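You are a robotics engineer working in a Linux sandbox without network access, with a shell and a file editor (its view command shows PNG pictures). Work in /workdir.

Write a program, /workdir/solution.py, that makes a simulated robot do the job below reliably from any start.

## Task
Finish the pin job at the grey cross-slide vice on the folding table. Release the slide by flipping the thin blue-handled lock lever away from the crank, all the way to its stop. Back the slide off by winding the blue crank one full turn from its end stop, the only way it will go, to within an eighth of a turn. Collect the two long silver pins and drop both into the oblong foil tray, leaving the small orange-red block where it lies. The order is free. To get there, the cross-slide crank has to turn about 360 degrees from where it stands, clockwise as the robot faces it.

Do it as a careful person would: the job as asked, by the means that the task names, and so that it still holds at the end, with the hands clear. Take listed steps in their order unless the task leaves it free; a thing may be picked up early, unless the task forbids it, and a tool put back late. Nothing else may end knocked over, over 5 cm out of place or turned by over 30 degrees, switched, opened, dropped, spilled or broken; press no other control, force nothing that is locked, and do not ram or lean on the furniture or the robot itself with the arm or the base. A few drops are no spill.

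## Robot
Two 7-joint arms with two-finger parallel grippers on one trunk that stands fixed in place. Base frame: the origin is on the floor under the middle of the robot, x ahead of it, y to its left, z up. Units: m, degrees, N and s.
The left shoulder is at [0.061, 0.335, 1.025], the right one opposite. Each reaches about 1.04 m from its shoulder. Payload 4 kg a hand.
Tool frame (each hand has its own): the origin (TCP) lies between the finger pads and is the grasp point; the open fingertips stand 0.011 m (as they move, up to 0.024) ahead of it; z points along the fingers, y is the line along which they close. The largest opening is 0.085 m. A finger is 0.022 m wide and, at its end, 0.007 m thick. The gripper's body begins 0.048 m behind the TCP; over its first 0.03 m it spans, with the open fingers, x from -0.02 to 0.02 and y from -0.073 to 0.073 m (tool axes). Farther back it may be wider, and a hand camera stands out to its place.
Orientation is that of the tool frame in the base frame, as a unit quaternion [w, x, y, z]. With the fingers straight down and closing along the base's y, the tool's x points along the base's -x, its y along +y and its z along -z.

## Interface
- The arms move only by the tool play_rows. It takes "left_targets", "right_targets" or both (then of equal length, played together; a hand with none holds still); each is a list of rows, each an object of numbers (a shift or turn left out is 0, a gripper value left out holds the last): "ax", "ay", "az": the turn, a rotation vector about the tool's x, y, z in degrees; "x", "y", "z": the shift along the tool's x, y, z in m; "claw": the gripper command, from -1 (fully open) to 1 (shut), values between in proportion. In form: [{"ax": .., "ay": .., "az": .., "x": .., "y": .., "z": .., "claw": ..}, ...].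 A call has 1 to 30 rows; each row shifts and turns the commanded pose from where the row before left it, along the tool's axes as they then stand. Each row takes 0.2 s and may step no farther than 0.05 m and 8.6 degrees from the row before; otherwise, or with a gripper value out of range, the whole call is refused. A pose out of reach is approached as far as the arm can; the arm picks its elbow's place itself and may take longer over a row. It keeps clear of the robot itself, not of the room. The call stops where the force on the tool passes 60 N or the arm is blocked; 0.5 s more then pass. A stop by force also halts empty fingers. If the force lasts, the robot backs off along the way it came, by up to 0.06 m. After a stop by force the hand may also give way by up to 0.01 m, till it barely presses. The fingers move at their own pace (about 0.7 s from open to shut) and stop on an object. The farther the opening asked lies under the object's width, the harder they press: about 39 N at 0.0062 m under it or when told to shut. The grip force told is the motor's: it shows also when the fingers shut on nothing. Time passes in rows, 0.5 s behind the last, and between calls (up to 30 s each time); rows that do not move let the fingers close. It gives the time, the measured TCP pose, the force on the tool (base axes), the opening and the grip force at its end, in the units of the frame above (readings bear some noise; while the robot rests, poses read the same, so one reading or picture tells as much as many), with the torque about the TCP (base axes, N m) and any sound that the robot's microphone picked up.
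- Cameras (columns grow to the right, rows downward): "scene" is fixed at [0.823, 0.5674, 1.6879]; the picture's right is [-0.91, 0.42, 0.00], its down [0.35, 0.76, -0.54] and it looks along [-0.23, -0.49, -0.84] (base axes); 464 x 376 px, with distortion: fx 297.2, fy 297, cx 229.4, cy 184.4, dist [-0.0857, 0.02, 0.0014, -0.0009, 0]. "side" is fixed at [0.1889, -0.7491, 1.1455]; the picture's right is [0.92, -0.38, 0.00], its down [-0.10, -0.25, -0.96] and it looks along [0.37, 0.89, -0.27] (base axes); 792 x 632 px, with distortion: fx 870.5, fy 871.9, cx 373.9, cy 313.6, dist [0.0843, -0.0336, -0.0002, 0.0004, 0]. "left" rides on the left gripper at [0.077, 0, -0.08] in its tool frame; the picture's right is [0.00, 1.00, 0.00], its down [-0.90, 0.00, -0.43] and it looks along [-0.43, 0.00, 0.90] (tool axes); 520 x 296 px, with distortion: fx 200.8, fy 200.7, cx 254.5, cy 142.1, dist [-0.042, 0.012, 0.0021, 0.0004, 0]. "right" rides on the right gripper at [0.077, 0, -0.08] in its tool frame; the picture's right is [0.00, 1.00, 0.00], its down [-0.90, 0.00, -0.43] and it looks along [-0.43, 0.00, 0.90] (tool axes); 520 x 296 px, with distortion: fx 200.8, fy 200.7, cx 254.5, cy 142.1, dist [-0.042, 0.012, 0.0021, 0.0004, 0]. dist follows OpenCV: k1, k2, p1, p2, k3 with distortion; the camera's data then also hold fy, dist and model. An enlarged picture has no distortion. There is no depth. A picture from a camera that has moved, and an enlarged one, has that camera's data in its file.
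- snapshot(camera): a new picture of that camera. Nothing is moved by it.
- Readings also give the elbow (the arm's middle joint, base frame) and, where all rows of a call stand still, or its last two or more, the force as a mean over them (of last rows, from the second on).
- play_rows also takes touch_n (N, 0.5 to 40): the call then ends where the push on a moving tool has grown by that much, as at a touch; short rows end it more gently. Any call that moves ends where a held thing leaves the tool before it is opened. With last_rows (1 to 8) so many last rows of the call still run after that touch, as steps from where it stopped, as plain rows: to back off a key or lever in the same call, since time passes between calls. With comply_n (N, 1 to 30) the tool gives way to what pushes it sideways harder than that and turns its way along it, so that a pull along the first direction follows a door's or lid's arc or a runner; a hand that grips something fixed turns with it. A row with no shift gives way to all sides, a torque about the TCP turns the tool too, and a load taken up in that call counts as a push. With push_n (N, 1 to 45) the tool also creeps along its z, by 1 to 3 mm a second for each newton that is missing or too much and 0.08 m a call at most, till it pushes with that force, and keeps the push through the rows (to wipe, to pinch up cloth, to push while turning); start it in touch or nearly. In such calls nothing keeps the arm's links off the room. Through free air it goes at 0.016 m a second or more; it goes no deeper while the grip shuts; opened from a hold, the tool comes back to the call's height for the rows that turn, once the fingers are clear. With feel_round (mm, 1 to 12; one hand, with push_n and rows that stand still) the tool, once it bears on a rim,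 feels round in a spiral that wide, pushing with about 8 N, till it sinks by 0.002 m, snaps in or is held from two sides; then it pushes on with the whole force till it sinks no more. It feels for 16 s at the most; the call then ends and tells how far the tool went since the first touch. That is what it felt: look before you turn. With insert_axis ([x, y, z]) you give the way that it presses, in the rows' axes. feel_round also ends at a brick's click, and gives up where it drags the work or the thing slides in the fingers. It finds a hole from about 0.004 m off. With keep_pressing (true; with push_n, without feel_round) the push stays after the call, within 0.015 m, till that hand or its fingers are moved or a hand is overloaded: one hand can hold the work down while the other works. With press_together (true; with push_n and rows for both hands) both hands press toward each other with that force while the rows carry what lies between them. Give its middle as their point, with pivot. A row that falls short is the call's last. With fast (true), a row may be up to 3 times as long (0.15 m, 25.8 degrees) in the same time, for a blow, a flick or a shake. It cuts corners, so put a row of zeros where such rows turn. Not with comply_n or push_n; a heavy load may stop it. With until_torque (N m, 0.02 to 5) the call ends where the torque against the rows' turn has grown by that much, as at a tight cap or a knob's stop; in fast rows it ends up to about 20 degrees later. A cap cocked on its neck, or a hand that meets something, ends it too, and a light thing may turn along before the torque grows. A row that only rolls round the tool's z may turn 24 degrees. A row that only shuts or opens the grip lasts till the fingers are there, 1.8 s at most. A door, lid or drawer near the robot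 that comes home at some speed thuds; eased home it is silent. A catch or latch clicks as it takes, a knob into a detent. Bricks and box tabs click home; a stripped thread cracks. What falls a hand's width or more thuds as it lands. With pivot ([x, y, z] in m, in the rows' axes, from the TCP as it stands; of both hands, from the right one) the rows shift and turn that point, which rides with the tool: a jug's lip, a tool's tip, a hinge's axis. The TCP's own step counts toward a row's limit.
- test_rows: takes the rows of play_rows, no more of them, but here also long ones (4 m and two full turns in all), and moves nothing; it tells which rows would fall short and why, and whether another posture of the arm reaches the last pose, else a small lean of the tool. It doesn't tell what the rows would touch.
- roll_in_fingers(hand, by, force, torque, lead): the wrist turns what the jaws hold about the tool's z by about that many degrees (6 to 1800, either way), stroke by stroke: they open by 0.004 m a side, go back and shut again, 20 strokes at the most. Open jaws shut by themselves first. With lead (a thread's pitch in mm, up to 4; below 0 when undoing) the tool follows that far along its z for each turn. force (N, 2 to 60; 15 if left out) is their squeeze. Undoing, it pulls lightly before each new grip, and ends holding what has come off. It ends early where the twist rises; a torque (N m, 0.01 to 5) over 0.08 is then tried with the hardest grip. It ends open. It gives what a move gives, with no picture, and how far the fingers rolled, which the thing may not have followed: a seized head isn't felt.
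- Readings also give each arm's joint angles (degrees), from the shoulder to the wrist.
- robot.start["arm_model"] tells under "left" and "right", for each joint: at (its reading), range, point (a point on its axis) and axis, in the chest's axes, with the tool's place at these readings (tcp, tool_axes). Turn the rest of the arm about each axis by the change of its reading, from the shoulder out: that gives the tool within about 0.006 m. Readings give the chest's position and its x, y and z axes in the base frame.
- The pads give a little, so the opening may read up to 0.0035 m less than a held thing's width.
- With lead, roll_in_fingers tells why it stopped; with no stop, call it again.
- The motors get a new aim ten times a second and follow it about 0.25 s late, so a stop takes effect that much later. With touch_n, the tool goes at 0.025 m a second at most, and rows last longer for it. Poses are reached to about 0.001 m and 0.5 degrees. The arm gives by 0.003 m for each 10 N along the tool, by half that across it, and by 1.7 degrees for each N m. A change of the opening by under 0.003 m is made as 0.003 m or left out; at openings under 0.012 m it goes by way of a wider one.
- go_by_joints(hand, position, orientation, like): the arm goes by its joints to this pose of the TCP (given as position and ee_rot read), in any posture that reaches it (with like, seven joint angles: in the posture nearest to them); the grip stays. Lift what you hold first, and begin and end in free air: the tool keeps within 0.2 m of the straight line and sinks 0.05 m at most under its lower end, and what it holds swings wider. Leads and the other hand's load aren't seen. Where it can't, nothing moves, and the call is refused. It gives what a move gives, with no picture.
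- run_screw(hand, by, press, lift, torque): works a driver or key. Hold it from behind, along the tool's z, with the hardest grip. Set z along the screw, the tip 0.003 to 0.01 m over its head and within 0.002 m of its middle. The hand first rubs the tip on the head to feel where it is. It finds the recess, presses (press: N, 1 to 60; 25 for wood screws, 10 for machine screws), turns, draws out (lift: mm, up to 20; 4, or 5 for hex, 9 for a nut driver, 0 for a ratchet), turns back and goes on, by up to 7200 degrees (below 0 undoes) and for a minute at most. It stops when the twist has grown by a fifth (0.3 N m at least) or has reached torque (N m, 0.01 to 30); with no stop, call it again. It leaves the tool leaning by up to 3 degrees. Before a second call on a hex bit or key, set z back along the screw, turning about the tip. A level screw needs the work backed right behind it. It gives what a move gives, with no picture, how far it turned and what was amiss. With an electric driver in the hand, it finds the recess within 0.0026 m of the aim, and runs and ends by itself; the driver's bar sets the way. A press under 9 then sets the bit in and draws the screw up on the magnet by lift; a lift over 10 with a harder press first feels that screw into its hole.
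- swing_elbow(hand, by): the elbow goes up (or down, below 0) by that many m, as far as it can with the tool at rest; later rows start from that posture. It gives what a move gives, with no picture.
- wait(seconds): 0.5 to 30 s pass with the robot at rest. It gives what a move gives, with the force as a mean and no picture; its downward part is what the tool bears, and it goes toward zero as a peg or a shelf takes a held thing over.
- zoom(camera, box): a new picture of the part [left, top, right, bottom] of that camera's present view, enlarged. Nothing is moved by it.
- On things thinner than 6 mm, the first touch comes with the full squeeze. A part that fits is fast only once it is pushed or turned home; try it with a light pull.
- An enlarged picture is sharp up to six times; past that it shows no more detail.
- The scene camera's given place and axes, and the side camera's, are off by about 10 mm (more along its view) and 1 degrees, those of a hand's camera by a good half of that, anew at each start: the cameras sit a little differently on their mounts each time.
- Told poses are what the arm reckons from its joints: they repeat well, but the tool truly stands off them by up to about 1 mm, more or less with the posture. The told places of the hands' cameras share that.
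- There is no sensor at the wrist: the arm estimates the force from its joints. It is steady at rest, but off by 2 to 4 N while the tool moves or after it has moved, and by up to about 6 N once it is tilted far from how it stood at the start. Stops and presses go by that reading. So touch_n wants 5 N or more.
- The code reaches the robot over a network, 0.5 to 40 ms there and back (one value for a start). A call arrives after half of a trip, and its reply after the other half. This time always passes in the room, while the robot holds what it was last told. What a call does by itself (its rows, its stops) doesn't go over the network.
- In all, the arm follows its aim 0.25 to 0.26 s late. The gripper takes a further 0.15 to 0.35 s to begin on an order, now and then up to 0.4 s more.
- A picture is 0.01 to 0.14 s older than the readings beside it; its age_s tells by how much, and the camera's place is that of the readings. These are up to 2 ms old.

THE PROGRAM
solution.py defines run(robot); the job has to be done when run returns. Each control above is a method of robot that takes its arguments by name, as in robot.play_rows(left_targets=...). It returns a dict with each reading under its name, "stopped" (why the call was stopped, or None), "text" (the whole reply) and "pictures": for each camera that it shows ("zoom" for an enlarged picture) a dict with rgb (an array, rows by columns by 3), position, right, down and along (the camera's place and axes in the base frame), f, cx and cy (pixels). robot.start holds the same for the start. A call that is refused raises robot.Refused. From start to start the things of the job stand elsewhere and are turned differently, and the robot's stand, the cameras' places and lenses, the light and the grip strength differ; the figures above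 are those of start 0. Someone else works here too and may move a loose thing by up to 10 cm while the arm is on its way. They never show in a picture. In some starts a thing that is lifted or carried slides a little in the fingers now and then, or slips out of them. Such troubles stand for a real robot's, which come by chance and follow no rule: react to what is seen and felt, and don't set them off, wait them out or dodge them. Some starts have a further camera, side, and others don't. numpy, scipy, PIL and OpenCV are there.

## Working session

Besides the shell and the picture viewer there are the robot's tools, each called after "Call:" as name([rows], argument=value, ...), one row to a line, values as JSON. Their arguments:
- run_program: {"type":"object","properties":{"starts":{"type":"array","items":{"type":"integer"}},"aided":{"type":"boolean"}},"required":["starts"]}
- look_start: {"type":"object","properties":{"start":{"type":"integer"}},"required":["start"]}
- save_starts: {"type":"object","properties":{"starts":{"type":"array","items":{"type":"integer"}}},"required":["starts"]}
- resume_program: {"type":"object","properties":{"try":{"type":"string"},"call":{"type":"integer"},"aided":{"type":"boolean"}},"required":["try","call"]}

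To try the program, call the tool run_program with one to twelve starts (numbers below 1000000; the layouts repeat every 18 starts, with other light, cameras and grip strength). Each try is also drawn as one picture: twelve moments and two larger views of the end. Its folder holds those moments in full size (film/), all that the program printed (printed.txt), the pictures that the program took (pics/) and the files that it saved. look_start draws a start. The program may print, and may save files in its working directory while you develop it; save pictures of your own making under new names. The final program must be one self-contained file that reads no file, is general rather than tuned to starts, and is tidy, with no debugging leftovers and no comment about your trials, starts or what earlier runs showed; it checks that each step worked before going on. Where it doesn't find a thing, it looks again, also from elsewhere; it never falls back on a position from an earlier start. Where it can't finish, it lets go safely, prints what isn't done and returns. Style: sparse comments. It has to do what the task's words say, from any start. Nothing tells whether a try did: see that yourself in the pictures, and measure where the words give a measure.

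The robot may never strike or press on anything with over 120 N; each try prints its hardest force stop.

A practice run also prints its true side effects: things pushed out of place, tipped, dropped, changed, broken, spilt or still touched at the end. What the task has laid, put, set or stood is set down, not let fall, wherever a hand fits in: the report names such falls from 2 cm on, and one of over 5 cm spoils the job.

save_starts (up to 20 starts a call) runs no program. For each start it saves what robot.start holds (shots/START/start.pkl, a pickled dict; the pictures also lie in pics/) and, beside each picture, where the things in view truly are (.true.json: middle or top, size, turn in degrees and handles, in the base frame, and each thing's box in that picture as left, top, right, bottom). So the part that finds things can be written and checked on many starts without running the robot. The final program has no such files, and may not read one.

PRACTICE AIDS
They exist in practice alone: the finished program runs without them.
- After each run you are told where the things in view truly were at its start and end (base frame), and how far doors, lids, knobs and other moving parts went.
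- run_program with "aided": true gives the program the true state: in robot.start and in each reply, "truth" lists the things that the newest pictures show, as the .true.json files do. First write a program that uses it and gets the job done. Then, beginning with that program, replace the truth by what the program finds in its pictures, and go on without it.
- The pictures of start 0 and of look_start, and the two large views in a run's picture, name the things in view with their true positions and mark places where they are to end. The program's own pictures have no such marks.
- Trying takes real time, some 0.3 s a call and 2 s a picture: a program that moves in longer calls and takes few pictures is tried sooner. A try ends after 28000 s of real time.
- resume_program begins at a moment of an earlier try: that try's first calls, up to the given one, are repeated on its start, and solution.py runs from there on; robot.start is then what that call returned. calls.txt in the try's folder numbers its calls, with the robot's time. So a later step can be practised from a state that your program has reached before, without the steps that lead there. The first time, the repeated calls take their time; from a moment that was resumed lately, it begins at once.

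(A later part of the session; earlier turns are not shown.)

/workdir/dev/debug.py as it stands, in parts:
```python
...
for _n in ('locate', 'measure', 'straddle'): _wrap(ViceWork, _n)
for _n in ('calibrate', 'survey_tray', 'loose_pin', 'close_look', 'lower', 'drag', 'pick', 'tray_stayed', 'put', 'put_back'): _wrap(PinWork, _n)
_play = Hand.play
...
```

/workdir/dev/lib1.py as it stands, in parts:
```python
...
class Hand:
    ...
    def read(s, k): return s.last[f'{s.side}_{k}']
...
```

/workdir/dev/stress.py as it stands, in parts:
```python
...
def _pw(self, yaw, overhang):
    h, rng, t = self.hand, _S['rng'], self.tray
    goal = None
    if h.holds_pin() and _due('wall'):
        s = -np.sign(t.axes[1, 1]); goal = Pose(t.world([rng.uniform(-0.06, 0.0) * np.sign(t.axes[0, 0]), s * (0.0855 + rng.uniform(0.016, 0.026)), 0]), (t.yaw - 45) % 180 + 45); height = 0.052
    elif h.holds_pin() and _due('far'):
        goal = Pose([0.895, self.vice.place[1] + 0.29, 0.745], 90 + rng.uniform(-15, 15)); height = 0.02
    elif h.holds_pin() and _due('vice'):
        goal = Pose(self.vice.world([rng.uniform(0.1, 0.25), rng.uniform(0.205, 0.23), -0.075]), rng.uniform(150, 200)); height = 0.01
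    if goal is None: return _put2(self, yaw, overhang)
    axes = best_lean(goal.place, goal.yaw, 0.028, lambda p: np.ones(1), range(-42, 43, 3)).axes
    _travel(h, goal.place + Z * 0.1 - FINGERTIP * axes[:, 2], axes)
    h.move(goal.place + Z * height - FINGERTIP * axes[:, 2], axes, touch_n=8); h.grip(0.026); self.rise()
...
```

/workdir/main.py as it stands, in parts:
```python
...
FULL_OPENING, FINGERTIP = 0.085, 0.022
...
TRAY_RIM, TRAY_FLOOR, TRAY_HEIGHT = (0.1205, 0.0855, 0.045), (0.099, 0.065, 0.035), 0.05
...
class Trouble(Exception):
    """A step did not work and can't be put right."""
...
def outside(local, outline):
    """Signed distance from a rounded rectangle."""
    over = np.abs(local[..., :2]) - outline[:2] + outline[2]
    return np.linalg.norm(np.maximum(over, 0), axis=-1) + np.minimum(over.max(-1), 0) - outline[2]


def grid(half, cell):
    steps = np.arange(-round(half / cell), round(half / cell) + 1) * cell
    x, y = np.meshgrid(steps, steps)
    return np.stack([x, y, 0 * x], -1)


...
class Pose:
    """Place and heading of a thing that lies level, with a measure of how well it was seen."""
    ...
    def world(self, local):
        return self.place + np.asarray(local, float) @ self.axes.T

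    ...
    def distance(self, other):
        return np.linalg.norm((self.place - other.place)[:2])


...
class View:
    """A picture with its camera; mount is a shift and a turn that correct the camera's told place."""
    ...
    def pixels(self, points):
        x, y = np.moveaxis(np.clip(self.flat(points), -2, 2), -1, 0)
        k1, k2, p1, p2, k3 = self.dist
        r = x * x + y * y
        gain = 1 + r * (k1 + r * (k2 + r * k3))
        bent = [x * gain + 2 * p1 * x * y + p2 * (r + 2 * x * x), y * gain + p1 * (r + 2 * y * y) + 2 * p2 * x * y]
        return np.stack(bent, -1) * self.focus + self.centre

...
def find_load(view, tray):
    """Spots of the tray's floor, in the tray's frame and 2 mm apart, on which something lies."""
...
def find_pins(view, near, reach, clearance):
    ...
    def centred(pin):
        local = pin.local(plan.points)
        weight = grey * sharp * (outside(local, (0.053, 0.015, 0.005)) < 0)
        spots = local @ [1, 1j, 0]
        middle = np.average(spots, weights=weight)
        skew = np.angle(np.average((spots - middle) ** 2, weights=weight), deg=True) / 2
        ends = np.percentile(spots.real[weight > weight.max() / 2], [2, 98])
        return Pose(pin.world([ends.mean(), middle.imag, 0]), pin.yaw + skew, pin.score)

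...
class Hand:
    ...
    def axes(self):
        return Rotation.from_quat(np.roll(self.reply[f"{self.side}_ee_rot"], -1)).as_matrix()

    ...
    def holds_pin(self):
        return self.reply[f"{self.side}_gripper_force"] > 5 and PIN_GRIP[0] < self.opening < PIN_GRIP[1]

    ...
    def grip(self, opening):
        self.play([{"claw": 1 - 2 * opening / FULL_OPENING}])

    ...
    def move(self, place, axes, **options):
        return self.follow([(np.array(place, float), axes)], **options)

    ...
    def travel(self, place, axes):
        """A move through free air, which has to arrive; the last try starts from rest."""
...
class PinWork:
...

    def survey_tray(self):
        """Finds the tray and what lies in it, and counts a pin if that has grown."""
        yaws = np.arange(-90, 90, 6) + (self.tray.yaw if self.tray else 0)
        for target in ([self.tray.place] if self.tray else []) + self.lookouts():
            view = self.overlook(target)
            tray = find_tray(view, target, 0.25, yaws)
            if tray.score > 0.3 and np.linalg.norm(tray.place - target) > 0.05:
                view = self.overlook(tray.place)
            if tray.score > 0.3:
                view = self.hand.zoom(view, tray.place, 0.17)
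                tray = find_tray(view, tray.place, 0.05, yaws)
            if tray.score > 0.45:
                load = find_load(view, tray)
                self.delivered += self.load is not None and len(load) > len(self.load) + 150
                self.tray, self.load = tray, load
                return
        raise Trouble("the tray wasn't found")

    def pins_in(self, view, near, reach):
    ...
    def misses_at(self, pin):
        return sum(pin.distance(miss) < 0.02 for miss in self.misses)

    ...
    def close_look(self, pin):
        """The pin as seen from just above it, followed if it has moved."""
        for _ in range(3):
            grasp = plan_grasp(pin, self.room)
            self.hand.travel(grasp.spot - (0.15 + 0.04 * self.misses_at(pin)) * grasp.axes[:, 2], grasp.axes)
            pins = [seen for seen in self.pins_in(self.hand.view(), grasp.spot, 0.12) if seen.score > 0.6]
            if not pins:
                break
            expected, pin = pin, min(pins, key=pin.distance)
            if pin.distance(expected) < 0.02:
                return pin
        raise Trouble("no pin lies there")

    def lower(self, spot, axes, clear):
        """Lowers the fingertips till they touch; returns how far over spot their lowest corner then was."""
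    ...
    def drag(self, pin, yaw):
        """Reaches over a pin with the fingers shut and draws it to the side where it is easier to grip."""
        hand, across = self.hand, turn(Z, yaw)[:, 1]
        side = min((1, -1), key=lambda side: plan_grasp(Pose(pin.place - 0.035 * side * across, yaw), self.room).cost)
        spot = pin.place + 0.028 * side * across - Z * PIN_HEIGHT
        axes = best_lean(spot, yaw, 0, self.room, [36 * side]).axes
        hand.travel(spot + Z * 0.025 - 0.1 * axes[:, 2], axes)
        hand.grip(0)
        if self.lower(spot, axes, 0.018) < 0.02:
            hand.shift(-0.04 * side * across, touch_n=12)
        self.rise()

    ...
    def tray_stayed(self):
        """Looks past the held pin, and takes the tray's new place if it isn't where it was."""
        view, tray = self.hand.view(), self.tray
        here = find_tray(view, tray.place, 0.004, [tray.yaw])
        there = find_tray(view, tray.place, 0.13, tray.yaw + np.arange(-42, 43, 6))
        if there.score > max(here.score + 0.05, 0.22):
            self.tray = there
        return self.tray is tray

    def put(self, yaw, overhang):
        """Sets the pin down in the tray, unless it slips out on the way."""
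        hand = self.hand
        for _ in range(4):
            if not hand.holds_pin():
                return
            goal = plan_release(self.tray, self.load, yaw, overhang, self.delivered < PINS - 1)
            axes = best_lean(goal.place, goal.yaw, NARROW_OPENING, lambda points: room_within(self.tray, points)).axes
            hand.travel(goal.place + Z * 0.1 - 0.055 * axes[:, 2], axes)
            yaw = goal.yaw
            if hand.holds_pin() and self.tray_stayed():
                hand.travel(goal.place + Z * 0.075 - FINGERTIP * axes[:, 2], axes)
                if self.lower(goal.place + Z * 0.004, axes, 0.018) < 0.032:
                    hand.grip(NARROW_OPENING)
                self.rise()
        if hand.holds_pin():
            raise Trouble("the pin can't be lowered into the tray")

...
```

Call:
run_program(starts=[8,9,10,11,12,13,21,4], aided=true)

```text
start 8: the program ran to its end; ended at 172 s after 121 calls; force stops 0; side effects: none; picture: runs/015_start8/film.png
truly, at the start (base frame, m): cross-slide lock lever middle [0.552, -0.099, 0.8], turned to 50.0 degrees (shut 0.0, open 50.0); cross-slide crank middle [0.48, -0.213, 0.82], turned to 0.0 degrees (shut 0.0, open 2160.0); pedal pivot pin middle [0.59, 0.149, 0.755], turned 180.0 degrees; foil pan middle [0.794, 0.342, 0.77], turned -22.0 degrees; pedal pivot pin middle [0.75, 0.146, 0.755], turned 180.0 degrees
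truly, at the end (base frame, m): cross-slide lock lever middle [0.552, -0.099, 0.8], turned to 50.0 degrees (shut 0.0, open 50.0); cross-slide crank middle [0.48, -0.213, 0.82], turned to 0.0 degrees (shut 0.0, open 2160.0); pedal pivot pin middle [0.788, 0.316, 0.759], turned -105.0 degrees; foil pan middle [0.795, 0.341, 0.77], turned -21.0 degrees; pedal pivot pin middle [0.874, 0.313, 0.759], turned 176.0 degrees
truly, parts that move: cross-slide lock lever turns from 0 (shut) to 50 (open) degrees: 50 at the start, 50 to 50 on the way, 50 at the end; cross-slide crank turns from 0 (shut) to 2160 (open) degrees: 0 at the start, 0 to 0 on the way, 0 at the end; vice slide slides from 0 (shut) to 30 (open) mm: 0 at the start, 0 to 0 on the way, 0 at the end
modes [np.str_('vice'), np.str_('overtray'), np.str_('tray')]
Done: lever at its stop, crank turned by 0 degrees, both pins in the tray.

start 9: the program ran to its end; ended at 188 s after 137 calls; force stops 0; side effects: none; picture: runs/015_start9/film.png
truly, at the start (base frame, m): cross-slide lock lever middle [0.552, -0.149, 0.8], turned to 50.0 degrees (shut 0.0, open 50.0); cross-slide crank middle [0.48, -0.263, 0.82], turned to 0.0 degrees (shut 0.0, open 2160.0); pedal pivot pin middle [0.59, 0.099, 0.755], turned 180.0 degrees; foil pan middle [0.847, 0.286, 0.77], turned -17.0 degrees; pedal pivot pin middle [0.75, 0.096, 0.755], turned 180.0 degrees
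truly, at the end (base frame, m): cross-slide lock lever middle [0.552, -0.149, 0.8], turned to 50.0 degrees (shut 0.0, open 50.0); cross-slide crank middle [0.48, -0.263, 0.82], turned to 0.0 degrees (shut 0.0, open 2160.0); pedal pivot pin middle [0.925, 0.27, 0.759], turned -17.0 degrees; foil pan middle [0.849, 0.29, 0.77], turned -17.0 degrees; pedal pivot pin middle [0.797, 0.265, 0.759], turned -113.0 degrees
truly, parts that move: cross-slide lock lever turns from 0 (shut) to 50 (open) degrees: 50 at the start, 50 to 50 on the way, 50 at the end; cross-slide crank turns from 0 (shut) to 2160 (open) degrees: 0 at the start, 0 to 0 on the way, 0 at the end; vice slide slides from 0 (shut) to 30 (open) mm: 0 at the start, 0 to 0 on the way, 0 at the end
modes [np.str_('pinlate'), np.str_('overtray'), np.str_('transit')]
Done: lever at its stop, crank turned by 0 degrees, both pins in the tray.

start 10: the program ran to its end; ended at 232 s after 166 calls; force stops 0; side effects: none; picture: runs/015_start10/film.png
truly, at the start (base frame, m): cross-slide lock lever middle [0.552, -0.149, 0.8], turned to 50.0 degrees (shut 0.0, open 50.0); cross-slide crank middle [0.48, -0.263, 0.82], turned to 0.0 degrees (shut 0.0, open 2160.0); pedal pivot pin middle [0.59, 0.099, 0.755], turned 180.0 degrees; foil pan middle [0.639, 0.256, 0.77], turned -179.0 degrees; pedal pivot pin middle [0.75, 0.096, 0.755], turned 180.0 degrees; steel offcut middle [0.664, 0.236, 0.756], turned -170.0 degrees; vice slide middle [0.741, -0.233, 0.827], slid to 0.0 (shut 0.0, open 0.03)
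truly, at the end (base frame, m): cross-slide lock lever middle [0.552, -0.149, 0.8], turned to 50.0 degrees (shut 0.0, open 50.0); cross-slide crank middle [0.48, -0.263, 0.82], turned to 0.0 degrees (shut 0.0, open 2160.0); pedal pivot pin middle [0.596, 0.263, 0.759], turned 155.0 degrees; foil pan middle [0.639, 0.257, 0.77], turned -180.0 degrees; pedal pivot pin middle [0.645, 0.283, 0.766], turned -161.0 degrees
truly, parts that move: cross-slide lock lever turns from 0 (shut) to 50 (open) degrees: 50 at the start, 50 to 50 on the way, 50 at the end; cross-slide crank turns from 0 (shut) to 2160 (open) degrees: 0 at the start, 0 to 0 on the way, 0 at the end; vice slide slides from 0 (shut) to 30 (open) mm: 0 at the start, 0 to 0 on the way, 0 at the end
modes [np.str_('overtray'), np.str_('vice'), np.str_('transit')]
Done: lever at its stop, crank turned by 0 degrees, both pins in the tray.

start 11: the program ran to its end; ended at 195 s after 146 calls; force stops 0; side effects: none; picture: runs/015_start11/film.png
truly, at the start (base frame, m): cross-slide lock lever middle [0.552, -0.149, 0.8], turned to 50.0 degrees (shut 0.0, open 50.0); cross-slide crank middle [0.48, -0.263, 0.82], turned to 0.0 degrees (shut 0.0, open 2160.0); pedal pivot pin middle [0.59, 0.099, 0.755], turned 180.0 degrees; foil pan middle [0.821, 0.274, 0.77], turned -6.0 degrees; pedal pivot pin middle [0.75, 0.096, 0.755], turned 180.0 degrees; vice slide middle [0.741, -0.233, 0.827], slid to 0.0 (shut 0.0, open 0.03)
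truly, at the end (base frame, m): cross-slide lock lever middle [0.552, -0.149, 0.8], turned to 50.0 degrees (shut 0.0, open 50.0); cross-slide crank middle [0.48, -0.263, 0.82], turned to 0.0 degrees (shut 0.0, open 2160.0); pedal pivot pin middle [0.889, 0.273, 0.759], turned 27.0 degrees; foil pan middle [0.821, 0.274, 0.77], turned -6.0 degrees; pedal pivot pin middle [0.809, 0.245, 0.759], turned 91.0 degrees
truly, parts that move: cross-slide lock lever turns from 0 (shut) to 50 (open) degrees: 50 at the start, 50 to 50 on the way, 50 at the end; cross-slide crank turns from 0 (shut) to 2160 (open) degrees: 0 at the start, 0 to 0 on the way, 0 at the end; vice slide slides from 0 (shut) to 30 (open) mm: 0 at the start, 0 to 0 on the way, 0 at the end
modes [np.str_('overtray'), np.str_('pinfar'), np.str_('transit')]
Done: lever at its stop, crank turned by 0 degrees, both pins in the tray.

start 12: the program ran to its end; ended at 361 s after 282 calls; force stops 0; side effects: none; picture: runs/015_start12/film.png
truly, at the start (base frame, m): cross-slide lock lever middle [0.552, -0.149, 0.8], turned to 50.0 degrees (shut 0.0, open 50.0); cross-slide crank middle [0.48, -0.263, 0.82], turned to 0.0 degrees (shut 0.0, open 2160.0); pedal pivot pin middle [0.59, 0.099, 0.755], turned 180.0 degrees; foil pan middle [0.698, 0.272, 0.77], turned -174.0 degrees; pedal pivot pin middle [0.75, 0.096, 0.755], turned 180.0 degrees
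truly, at the end (base frame, m): cross-slide lock lever middle [0.552, -0.149, 0.8], turned to 50.0 degrees (shut 0.0, open 50.0); cross-slide crank middle [0.48, -0.263, 0.82], turned to 0.0 degrees (shut 0.0, open 2160.0); pedal pivot pin middle [0.647, 0.281, 0.759], turned -142.0 degrees; foil pan middle [0.701, 0.286, 0.77], turned -171.0 degrees; pedal pivot pin middle [0.727, 0.189, 0.755], turned 89.0 degrees
truly, parts that move: cross-slide lock lever turns from 0 (shut) to 50 (open) degrees: 50 at the start, 50 to 50 on the way, 50 at the end; cross-slide crank turns from 0 (shut) to 2160 (open) degrees: 0 at the start, 0 to 0 on the way, 0 at the end; vice slide slides from 0 (shut) to 30 (open) mm: 0 at the start, 0 to 0 on the way, 0 at the end
modes [np.str_('pinlate'), np.str_('tray'), np.str_('vice')]
Not done: pins (1 of 2 pins are seen in the tray).

start 13: the program ran to its end; ended at 160 s after 120 calls; force stops 0; side effects: none; picture: runs/015_start13/film.png
truly, at the start (base frame, m): cross-slide lock lever middle [0.552, -0.149, 0.8], turned to 50.0 degrees (shut 0.0, open 50.0); cross-slide crank middle [0.48, -0.263, 0.82], turned to 0.0 degrees (shut 0.0, open 2160.0); pedal pivot pin middle [0.59, 0.099, 0.755], turned 180.0 degrees; foil pan middle [0.791, 0.256, 0.77], turned -175.0 degrees; pedal pivot pin middle [0.75, 0.096, 0.755], turned 180.0 degrees
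truly, at the end (base frame, m): cross-slide lock lever middle [0.552, -0.149, 0.8], turned to 50.0 degrees (shut 0.0, open 50.0); cross-slide crank middle [0.48, -0.263, 0.82], turned to 0.0 degrees (shut 0.0, open 2160.0); pedal pivot pin middle [0.793, 0.286, 0.759], turned -95.0 degrees; foil pan middle [0.791, 0.256, 0.77], turned -175.0 degrees; pedal pivot pin middle [0.733, 0.257, 0.759], turned -155.0 degrees
truly, parts that move: cross-slide lock lever turns from 0 (shut) to 50 (open) degrees: 50 at the start, 50 to 50 on the way, 50 at the end; cross-slide crank turns from 0 (shut) to 2160 (open) degrees: 0 at the start, 0 to 0 on the way, 0 at the end; vice slide slides from 0 (shut) to 30 (open) mm: 0 at the start, 0 to 0 on the way, 0 at the end
modes [np.str_('pinlate'), np.str_('pinfar'), np.str_('tray')]
Done: lever at its stop, crank turned by 0 degrees, both pins in the tray.

start 21: the program ran to its end; ended at 186 s after 143 calls; force stops 0; side effects: none; picture: runs/015_start21/film.png
truly, at the start (base frame, m): cross-slide lock lever middle [0.602, -0.199, 0.8], turned to 50.0 degrees (shut 0.0, open 50.0); cross-slide crank middle [0.53, -0.313, 0.82], turned to 0.0 degrees (shut 0.0, open 2160.0); pedal pivot pin middle [0.64, 0.049, 0.755], turned 180.0 degrees; foil pan middle [0.865, 0.215, 0.77], turned -1.0 degrees; pedal pivot pin middle [0.8, 0.046, 0.755], turned 180.0 degrees; vice slide middle [0.791, -0.283, 0.827], slid to 0.0 (shut 0.0, open 0.03)
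truly, at the end (base frame, m): cross-slide lock lever middle [0.602, -0.199, 0.8], turned to 50.0 degrees (shut 0.0, open 50.0); cross-slide crank middle [0.53, -0.313, 0.82], turned to 0.0 degrees (shut 0.0, open 2160.0); pedal pivot pin middle [0.825, 0.175, 0.759], turned 87.0 degrees; foil pan middle [0.865, 0.216, 0.77], turned -2.0 degrees; pedal pivot pin middle [0.909, 0.217, 0.759], turned -175.0 degrees
truly, parts that move: cross-slide lock lever turns from 0 (shut) to 50 (open) degrees: 50 at the start, 50 to 50 on the way, 50 at the end; cross-slide crank turns from 0 (shut) to 2160 (open) degrees: 0 at the start, 0 to 0 on the way, 0 at the end; vice slide slides from 0 (shut) to 30 (open) mm: 0 at the start, 0 to 0 on the way, 0 at the end
modes [np.str_('transit'), np.str_('pinfar'), np.str_('pinlate')]
Done: lever at its stop, crank turned by 0 degrees, both pins in the tray.

start 4: the program ran to its end; ended at 223 s after 168 calls; force stops 0; side effects: none; picture: runs/015_start4/film.png
truly, at the start (base frame, m): cross-slide lock lever middle [0.602, -0.149, 0.8], turned to 50.0 degrees (shut 0.0, open 50.0); cross-slide crank middle [0.53, -0.263, 0.82], turned to 0.0 degrees (shut 0.0, open 2160.0); pedal pivot pin middle [0.64, 0.099, 0.755], turned 180.0 degrees; foil pan middle [0.843, 0.29, 0.77], turned -32.0 degrees; pedal pivot pin middle [0.8, 0.096, 0.755], turned 180.0 degrees
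truly, at the end (base frame, m): cross-slide lock lever middle [0.602, -0.149, 0.8], turned to 50.0 degrees (shut 0.0, open 50.0); cross-slide crank middle [0.53, -0.263, 0.82], turned to 0.0 degrees (shut 0.0, open 2160.0); pedal pivot pin middle [0.795, 0.277, 0.759], turned -128.0 degrees; foil pan middle [0.843, 0.29, 0.77], turned -32.0 degrees; pedal pivot pin middle [0.894, 0.261, 0.759], turned -1.0 degrees
truly, parts that move: cross-slide lock lever turns from 0 (shut) to 50 (open) degrees: 50 at the start, 50 to 50 on the way, 50 at the end; cross-slide crank turns from 0 (shut) to 2160 (open) degrees: 0 at the start, 0 to 0 on the way, 0 at the end; vice slide slides from 0 (shut) to 30 (open) mm: 0 at the start, 0 to 0 on the way, 0 at the end
modes [np.str_('overtray'), np.str_('transit'), np.str_('pinfar')]
Done: lever at its stop, crank turned by 0 degrees, both pins in the tray.
```

```bash
cd /workdir && cat > dev/b2.sh <<'P'
#!/bin/bash
dev/brief.sh "$@" | sed "s/RAISED Trouble//g; s/close_look ('no pin lies there')/NOPIN/g; s/w=0.0/w/g; s/{stopped in row . (left hand): the held thing left the tool[^}]*}/SLIP/g; s/ -> None//g; s/('the fingers missed the pin')/MISS/" | cut -c1-230
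P
chmod +x dev/b2.sh; dev/b2.sh runs/015_start{12,10,4,8}
```

```text
== runs/015_start12

 S(700,272|6|0.69) L670 d0 #8((749,94|90|0.92) (592,98|88|0.86)) #10((750,92|89|0.93)) STRESS RAISED pinlate low-1w452 pick MISS 
 S(700,272|5|0.69) L670 d0 #14((594,98|92|0.89) (753,94|87|0.82)) #16((592,94|93|0.91)) low-0w452 pick w156 STRESS RAISED tray TRAYMOVED#17 low4w156 
 S(700,272|5|0.69) L1186 d1 #22((752,94|87|0.91)) #24((751,91|87|0.95)) low-1w449 pick w156 STRESS RAISED vice 
 S(700,272|5|0.69) L1188 d1 #28((771,-22|12|0.87)) #30((775,-20|13|0.87)) low0w3 pick w152 SLIP 
 S(700,274|6|0.69) L1183 d1 #34() #36() #38() #40() #42((733,176|6|0.81)) #44((740,175|5|0.74)) low36w drag w 
 S(701,280|7|0.69) L1181 d1 #48() #50() #52() #54() #56((724,181|7|0.81)) #58((729,178|6|0.80)) low36w drag w 
 S(701,284|8|0.69) L1177 d1 #62() #64() #66((742,179|7|0.46)) #68() #70((734,184|183|0.80)) #72((734,183|6|0.82)) low35w drag w 
 S(703,287|9|0.69) L1194 d1 #76((743,182|8|0.65)) #78((740,183|8|0.61)) #80((739,180|7|0.66)) #82() #84((730,186|182|0.82)) close_look ("the left hand didn't get where it was sent") 
 S(703,287|8|0.68) L1169 d1 #88((738,181|7|0.67)) #90((737,183|7|0.67)) #92((738,180|6|0.69)) #94() #96((729,185|182|0.81))
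== runs/015_start10

 S(639,257|0|0.68) L674 d0 #8((750,95|90|0.92) (594,98|88|0.73)) #10((750,91|90|0.93)) low-2w452 pick w156 STRESS RAISED overtray low1w 
 S(639,257|0|0.68) L998 d1 #15((593,102|91|0.81)) #17((592,88|94|0.76)) low-1w452 pick w16 STRESS RAISED vice 
 S(641,257|0|0.68) L1019 d1 #21((696,-14|166|0.89)) #23((700,-16|167|0.88)) low-3w448 pick w16 STRESS RAISED transit 
 S(639,258|0|0.69) L1017 d1 #27((564,89|144|0.72)) #29((552,90|147|0.90)) low-2w452 SLIP pick w 
 S(639,258|0|0.68) L1012 d1 #33((569,102|153|0.80)) #35((559,102|155|0.97)) low-1w452 pick w156 low1w156 
 S(639,258|0|0.69) L1560 d2 #40()
== runs/015_start4

 S(846,289|-33|0.70) L736 d0 #8((803,94|89|0.96) (647,100|90|0.91)) #10((799,89|90|0.97) (823,193|149|0.48)) low-0w452 pick w155 STRESS RAISED overtray low17w 
 S(846,289|-34|0.69) L1250 d1 #15((645,98|88|0.89)) #17((641,91|91|0.96)) low0w452 pick w155 STRESS RAISED transit 
 S(846,289|-34|0.69) L1260 d1 #21((755,127|105|0.97)) STRESS RAISED pinfar #23((757,123|105|0.94)) #25((752,123|103|0.96) (789,216|145|0.48)) low-0w452 pick w155 TRAYMOVED#26 TRAYMOVED#27 TRAYMOVED#28 TRAYMOVED#29 put ("the pin ca
 S(846,289|-34|0.69) L1255 d1 #33((757,127|104|0.98)) #35((754,123|103|0.95) (774,226|146|0.46)) low0w452 pick w155 TRAYMOVED#36 TRAYMOVED#37 low6w155 
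 S(846,289|-34|0.69) L1872 d2 #42()
== runs/015_start8

 S(796,343|-22|0.70) L731 d0 #8((593,149|88|0.96) (751,145|90|0.79)) #10((589,146|90|0.95)) low-2w452 pick w156 STRESS RAISED vice 
 S(796,343|-22|0.70) L740 d0 #14((751,144|90|0.95) (723,33|167|0.88)) #16((750,142|88|0.93) (721,38|173|0.55)) low-2w452 pick w16 STRESS RAISED overtray low-1w 
 S(796,343|-22|0.70) L1062 d1 #21((724,33|168|0.88)) #23((728,33|169|0.87)) low-1w3 pick w156 STRESS RAISED tray TRAYMOVED#24 low8w156 
 S(796,342|-22|0.70) L1613 d2 #29()
```

```bash
cd /workdir && grep -A22 "pic 25 " runs/015_start4/log.txt | tail -3 | cut -c1-150; grep -E "pic (2[6-9]|3[678]) |find_tray|plan_release|tray_stayed" runs/015_start4/log.txt | sed -n '/pic 26/,/pic 38/p' | cut -c1-90; cat > /tmp/tt.py <<'P'
exec(open('main.py').read()); import pickle
P=pickle.load(open('runs/015_start4/pics.pkl','rb')); tray=Pose([0.846,0.289,0.745],-33); IM=[]
for n in (11,26,27,28,36,38):
    v=View(*P[n]); im=v.rgb.copy(); g=grid(0.15,0.001).reshape(-1,3); g=g[np.abs(outside(g,TRAY_RIM))<0.0004]+Z*0.05
    for u,w in v.pixels(tray.world(g))[::6].astype(int): cv2.circle(im,(u,w),1,(255,0,0),-1)
    IM.append(im)
cv2.imwrite('m1.png',np.vstack([np.hstack(IM[:3]),np.hstack(IM[3:])])[...,::-1])
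P
python /tmp/tt.py; echo; for d in runs/00[789]* runs/01[0-5]*; do grep -B2 "^tray_stayed -> True" $d/log.txt 2>/dev/null | grep find_tray | sed 's/.*|\([-0-9.]*\)).*/\1/' | paste - - ; done | sort -n | head -20 | tr '\n' ';'
```

```text
tray_stayed -> False w=0.0155 [0.4s]
plan_release -> P(0.775,0.288,0.744|145|0.00) [0.0s]
   t146 l n1 [0.7702, 0.2976, 0.8985] F[0, -1, 0] w0.0155 J[-5, 64, -16, 29, 5, 84, 33]  
   pic 26 mount [-3, 2, -14, 1, 1, 3]
find_tray -> P(0.846,0.286,0.744|-34|0.35) [0.2s]
find_tray -> P(0.820,0.303,0.744|-33|0.41) [0.3s]
tray_stayed -> False w=0.0155 [0.4s]
plan_release -> P(0.775,0.288,0.744|145|0.00) [0.0s]
   pic 27 mount [-3, 2, -14, 1, 1, 3]
find_tray -> P(0.828,0.297,0.744|-33|0.34) [0.2s]
find_tray -> P(0.841,0.289,0.744|-33|0.39) [0.3s]
tray_stayed -> False w=0.0155 [0.6s]
plan_release -> P(0.796,0.274,0.744|145|0.00) [0.0s]
   pic 28 mount [-3, 2, -14, 1, 1, 3]
find_tray -> P(0.834,0.295,0.744|-33|0.35) [0.2s]
find_tray -> P(0.820,0.303,0.744|-33|0.42) [0.3s]
tray_stayed -> False w=0.0155 [0.5s]
plan_release -> P(0.775,0.288,0.744|145|0.00) [0.0s]
   pic 29 mount [-3, 2, -14, 1, 1, 3]
find_tray -> P(0.828,0.297,0.744|-33|0.33) [0.1s]
find_tray -> P(0.841,0.289,0.744|-33|0.39) [0.3s]
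tray_stayed -> False w=0.0155 [0.4s]
find_tray -> P(0.847,0.289,0.744|-34|0.69) [0.5s]
find_tray -> P(0.846,0.289,0.744|-34|0.69) [0.3s]
plan_release -> P(0.800,0.275,0.744|145|0.00) [0.0s]
   pic 36 mount [-3, 2, -14, 1, 1, 3]
find_tray -> P(0.850,0.283,0.744|-34|0.35) [0.2s]
find_tray -> P(0.819,0.304,0.744|-33|0.41) [0.3s]
tray_stayed -> False w=0.0155 [0.5s]
plan_release -> P(0.773,0.289,0.744|145|0.00) [0.0s]
   pic 37 mount [-3, 2, -14, 1, 1, 3]
find_tray -> P(0.826,0.298,0.744|-33|0.32) [0.1s]
find_tray -> P(0.843,0.288,0.744|-33|0.39) [0.2s]
tray_stayed -> False w=0.0155 [0.4s]
plan_release -> P(0.797,0.273,0.744|145|0.00) [0.0s]
   pic 38 mount [-3, 2, -14, 1, 1, 3]

0.33	0.33;0.34	0.34;0.34	0.34;0.35	0.35;0.35	0.35;0.35	0.35;0.35	0.35;0.35	0.36;0.36	0.36;0.36	0.36;0.36	0.41;0.37	0.36;0.37	0.37;0.37	0.37;0.37	0.37;0.37	0.37;0.37	0.37;0.37	0.37;0.38	0.38;0.38	0.38;
```

View /workdir/m1.png

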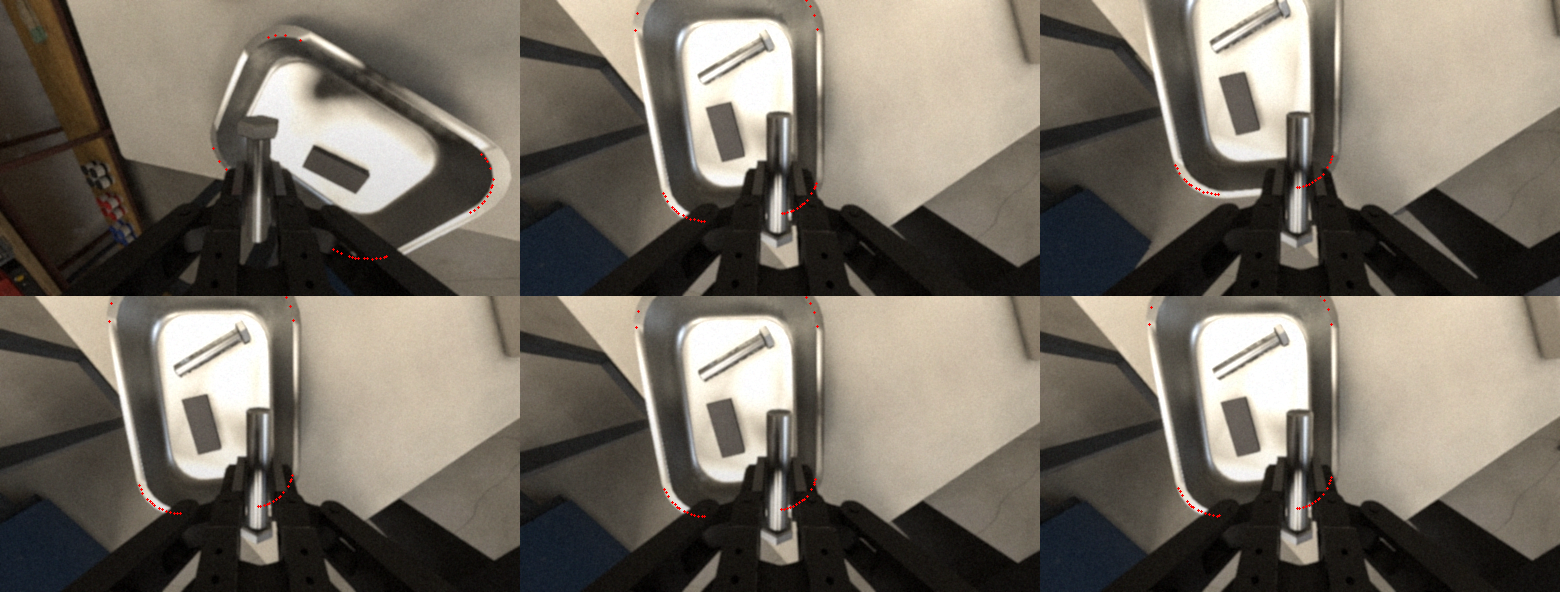

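```bash
cd /workdir && python - <<'P'
s=open('main.py').read()
def rep(a,b):
    global s
    assert s.count(a)==1,(s.count(a),a)
    s=s.replace(a,b)
rep('''    def survey_tray(self):
        """Finds the tray and what lies in it, and counts a pin if that has grown."""
''','''    def locate_tray(self):
        """Finds the tray from above; returns an enlarged view of it."""
''')
rep('''                load = find_load(view, tray)
                self.delivered += self.load is not None and len(load) > len(self.load) + 150
                self.tray, self.load = tray, load
                return
        raise Trouble("the tray wasn't found")
''','''                self.tray = tray
                return view
        raise Trouble("the tray wasn't found")

    def survey_tray(self):
        """Looks at what lies in the tray, and counts a pin if that has grown."""
        view = self.locate_tray()
        load = find_load(view, self.tray)
        self.delivered += self.load is not None and len(load) > len(self.load) + 220
        self.load = load
''')
rep('''        """Looks past the held pin, and takes the tray's new place if it isn't where it was."""
''','''        """Looks past the held pin at the tray and, in doubt, locates it afresh."""
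''')
rep('''        if there.score > max(here.score + 0.05, 0.22):
            self.tray = there
        return self.tray is tray
''','''        if here.score < max(there.score - 0.04, 0.25):
            self.locate_tray()
        return self.tray.distance(tray) < 0.006 and abs(self.tray.yaw - tray.yaw) < 4
''')
rep('''            if hand.holds_pin() and self.tray_stayed():
''','''            if hand.holds_pin() and self.tray_stayed() and hand.holds_pin():
''')
rep('''        hand.travel(spot + Z * 0.025 - 0.1 * axes[:, 2], axes)
        hand.grip(0)
        if self.lower(spot, axes, 0.018) < 0.02:
''','''        entry = pin.place - 0.012 * side * across + Z * 0.026 - FINGERTIP * axes[:, 2]
        hand.travel(entry + Z * 0.05, axes)
        hand.grip(0)
        if hand.move(entry, axes, touch_n=8) and self.lower(spot, axes, 0.023) < 0.02:
''')
rep('''            self.hand.travel(grasp.spot - (0.15 + 0.04 * self.misses_at(pin)) * grasp.axes[:, 2], grasp.axes)
''','''            self.hand.move(grasp.spot - (0.15 + 0.03 * (self.misses_at(pin) % 2)) * grasp.axes[:, 2], grasp.axes)
''')
open('main.py','w').write(s)
P
sed -i "s/('calibrate', 'survey_tray',/('calibrate', 'locate_tray', 'survey_tray',/" dev/debug.py; sed -i 's/rng.uniform(0.016, 0.026)/rng.uniform(0.012, 0.02)/' dev/stress.py; sed -n '/^class PinWork/,$p' main.py
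```

```text
class PinWork:
    """Carries the pins into the tray with the left hand, looking afresh after every try."""

    def __init__(self, hand, vice):
        self.hand, self.vice = hand, vice
        self.middle = vice.world([0.17, VICE_HALF_WIDTH + 0.23, -VICE_AXIS_HEIGHT])
        self.tray, self.load, self.delivered, self.misses = None, None, 0, []

    def calibrate(self):
        """Corrects this hand's camera by the vice's handles, whose places are known."""
        for yaw, roll in ((180, -20), (150, -30), (200, -10)):
            self.hand.face(self.vice.between_handles(), down(yaw, roll, 15), 0.3)
            fit = fit_vice([self.hand.sight()], self.vice, 0.0005)
            if fit:
                self.hand.mount = fit[1]
                return

    def overlook(self, target, distance=0.42):
        for pitch in range(14, 50, 3):
            axes = down(180, 0, pitch)
            if overreach(target - axes @ (CAMERA + distance * GAZE), axes) < 0:
                break
        self.hand.face(target, axes, distance)
        return self.hand.view()

    def lookouts(self):
        return [self.middle + [x, y, 0] for x, y in ((0, 0), (0.15, 0), (-0.1, 0), (0, 0.2), (0.1, -0.12))]

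    def locate_tray(self):
        """Finds the tray from above; returns an enlarged view of it."""
        yaws = np.arange(-90, 90, 6) + (self.tray.yaw if self.tray else 0)
        for target in ([self.tray.place] if self.tray else []) + self.lookouts():
            view = self.overlook(target)
            tray = find_tray(view, target, 0.25, yaws)
            if tray.score > 0.3 and np.linalg.norm(tray.place - target) > 0.05:
                view = self.overlook(tray.place)
            if tray.score > 0.3:
                view = self.hand.zoom(view, tray.place, 0.17)
                tray = find_tray(view, tray.place, 0.05, yaws)
            if tray.score > 0.45:
                self.tray = tray
                return view
        raise Trouble("the tray wasn't found")

    def survey_tray(self):
        """Looks at what lies in the tray, and counts a pin if that has grown."""
        view = self.locate_tray()
        load = find_load(view, self.tray)
        self.delivered += self.load is not None and len(load) > len(self.load) + 220
        self.load = load

    def pins_in(self, view, near, reach):
        def clearance(points):
            rim = outside(self.tray.local(view.raised(points, self.tray.place[2] + TRAY_HEIGHT)), TRAY_RIM)
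            floor = outside(self.tray.local(points), TRAY_FLOOR)
            return np.min([rim, floor, self.vice.local(points)[..., 1] - VICE_HALF_WIDTH], 0)

        return find_pins(self.hand.zoom(view, near, reach), near, reach, clearance)

    def room(self, points):
        return np.minimum(room_beside(self.tray, points), self.vice.local(points)[..., 1] - VICE_HALF_WIDTH)

    def misses_at(self, pin):
        return sum(pin.distance(miss) < 0.02 for miss in self.misses)

    def loose_pin(self):
        """A pin that lies outside the tray; the search is wider while one is missing."""
        for target in self.lookouts() if self.delivered < PINS else [self.middle]:
            pins = self.pins_in(self.overlook(target), target - Y * 0.05, 0.19)
            pin = best(Pose(pin.place, pin.yaw, pin.score - 0.1 * self.misses_at(pin)) for pin in pins)
            if pin and pin.score > 0.45:
                return pin
        return None

    def close_look(self, pin):
        """The pin as seen from just above it, followed if it has moved."""
        for _ in range(3):
            grasp = plan_grasp(pin, self.room)
            self.hand.move(grasp.spot - (0.15 + 0.03 * (self.misses_at(pin) % 2)) * grasp.axes[:, 2], grasp.axes)
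            pins = [seen for seen in self.pins_in(self.hand.view(), grasp.spot, 0.12) if seen.score > 0.6]
            if not pins:
                break
            expected, pin = pin, min(pins, key=pin.distance)
            if pin.distance(expected) < 0.02:
                return pin
        raise Trouble("no pin lies there")

    def lower(self, spot, axes, clear):
        """Lowers the fingertips till they touch; returns how far over spot their lowest corner then was."""
        hand = self.hand
        place = spot - FINGERTIP * axes[:, 2] - Z * min(finger_points(hand.opening) @ axes[2])
        if hand.move(place + Z * clear, axes, touch_n=8):
            hand.move(place - Z * 0.014, axes, step=0.002, touch_n=6)
        height = hand.place[2] - place[2]
        hand.shift(Z * 0.002)
        return height

    def rise(self):
        self.hand.shift(Z * 0.09 - 0.025 * self.hand.axes[:, 2], step=0.03)

    def drag(self, pin, yaw):
        """Reaches over a pin with the fingers shut and draws it to the side where it is easier to grip."""
        hand, across = self.hand, turn(Z, yaw)[:, 1]
        side = min((1, -1), key=lambda side: plan_grasp(Pose(pin.place - 0.035 * side * across, yaw), self.room).cost)
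        spot = pin.place + 0.028 * side * across - Z * PIN_HEIGHT
        axes = best_lean(spot, yaw, 0, self.room, [36 * side]).axes
        entry = pin.place - 0.012 * side * across + Z * 0.026 - FINGERTIP * axes[:, 2]
        hand.travel(entry + Z * 0.05, axes)
        hand.grip(0)
        if hand.move(entry, axes, touch_n=8) and self.lower(spot, axes, 0.023) < 0.02:
            hand.shift(-0.04 * side * across, touch_n=12)
        self.rise()

    def pick(self, grasp):
        """Narrowing the fingers lifts the lower one off the table, so a leaning hand sinks before it shuts."""
        hand, slant = self.hand, abs(grasp.axes[2, 1])
        hand.travel(grasp.spot + Z * 0.06 - FINGERTIP * grasp.axes[:, 2], grasp.axes)
        hand.grip(grasp.opening)
        if self.lower(grasp.spot, grasp.axes, 0.012) < 0.012:
            hand.grip(0.024)
            hand.shift(-Z * slant * (grasp.opening - 0.024) / 2)
            hand.grip(0)
        if not hand.holds_pin():
            hand.grip(NARROW_OPENING)
            self.rise()
            raise Trouble("the fingers missed the pin")
        self.rise()

    def tray_stayed(self):
        """Looks past the held pin at the tray and, in doubt, locates it afresh."""
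        view, tray = self.hand.view(), self.tray
        here = find_tray(view, tray.place, 0.004, [tray.yaw])
        there = find_tray(view, tray.place, 0.13, tray.yaw + np.arange(-42, 43, 6))
        if here.score < max(there.score - 0.04, 0.25):
            self.locate_tray()
        return self.tray.distance(tray) < 0.006 and abs(self.tray.yaw - tray.yaw) < 4

    def put(self, yaw, overhang):
        """Sets the pin down in the tray, unless it slips out on the way."""
        hand = self.hand
        for _ in range(4):
            if not hand.holds_pin():
                return
            goal = plan_release(self.tray, self.load, yaw, overhang, self.delivered < PINS - 1)
            axes = best_lean(goal.place, goal.yaw, NARROW_OPENING, lambda points: room_within(self.tray, points)).axes
            hand.travel(goal.place + Z * 0.1 - 0.055 * axes[:, 2], axes)
            yaw = goal.yaw
            if hand.holds_pin() and self.tray_stayed() and hand.holds_pin():
                hand.travel(goal.place + Z * 0.075 - FINGERTIP * axes[:, 2], axes)
                if self.lower(goal.place + Z * 0.004, axes, 0.018) < 0.032:
                    hand.grip(NARROW_OPENING)
                self.rise()
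        if hand.holds_pin():
            raise Trouble("the pin can't be lowered into the tray")

    def put_back(self, grasp):
        self.hand.move(grasp.spot + Z * 0.12, grasp.axes)
        self.lower(grasp.spot, grasp.axes, 0.012)
        self.hand.grip(NARROW_OPENING)
        self.rise()

    def fetch(self, pin):
        grasp = plan_grasp(pin, self.room)
        if not grasp.fits or self.misses_at(pin) == 2:
            self.drag(pin, grasp.yaw)
            self.misses.append(pin)
            return
        try:
            self.pick(grasp)
            self.put(grasp.yaw, (pin.place - grasp.spot) @ down(grasp.yaw)[:, 0])
        finally:
            if self.hand.holds_pin():
                self.put_back(grasp)

    def collect(self):
        self.calibrate()
        self.survey_tray()
        for _ in range(14):
            pin = self.loose_pin()
            if pin is None:
                break
            try:
                pin = self.close_look(pin)
                self.fetch(pin)
            except Trouble:
                self.misses.append(pin)
            self.hand.grip(FULL_OPENING)
            self.survey_tray()
        if self.delivered < PINS:
            raise Trouble(f"{self.delivered} of {PINS} pins are seen in the tray")


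def attempt(robot, name, step):
    try:
        step()
        return True
    except (Trouble, robot.Refused) as trouble:
        print(f"Not done: {name} ({trouble}).")
        return False


def run(robot):
    left, right = Hand(robot, "left"), Hand(robot, "right")
    work = ViceWork(right)
    left.rest()
    right.rest()
    if not attempt(robot, "lever, crank and pins", work.locate):
        right.rest()
        return
    wound = attempt(robot, "lever and crank", work.release_lever) and attempt(robot, "crank", work.wind_crank)
    right.rest()
    collected = attempt(robot, "pins", PinWork(left, work.vice).collect)
    left.rest()
    if wound and collected:
        print(f"Done: lever at its stop, crank turned by {work.vice.crank:.0f} degrees, both pins in the tray.")
```

```bash
cd /workdir && python - <<'P'
s=open('main.py').read()
def rep(a,b):
    global s
    assert s.count(a)==1,(s.count(a),a)
    s=s.replace(a,b)
rep('if hand.holds_pin() and self.tray_stayed() and hand.holds_pin():','if self.tray_stayed() and hand.holds_pin():')
rep('weight = grey * sharp * (outside(','weight = (grey * sharp + 1e-6) * (outside(')
open('main.py','w').write(s)
P
(cat main.py dev/debug.py; echo "MODES=['wall','tray','tray']; FIXED=True"; cat dev/stress.py) > solution.py; python -c "import solution"
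```

```text
(no output)
```

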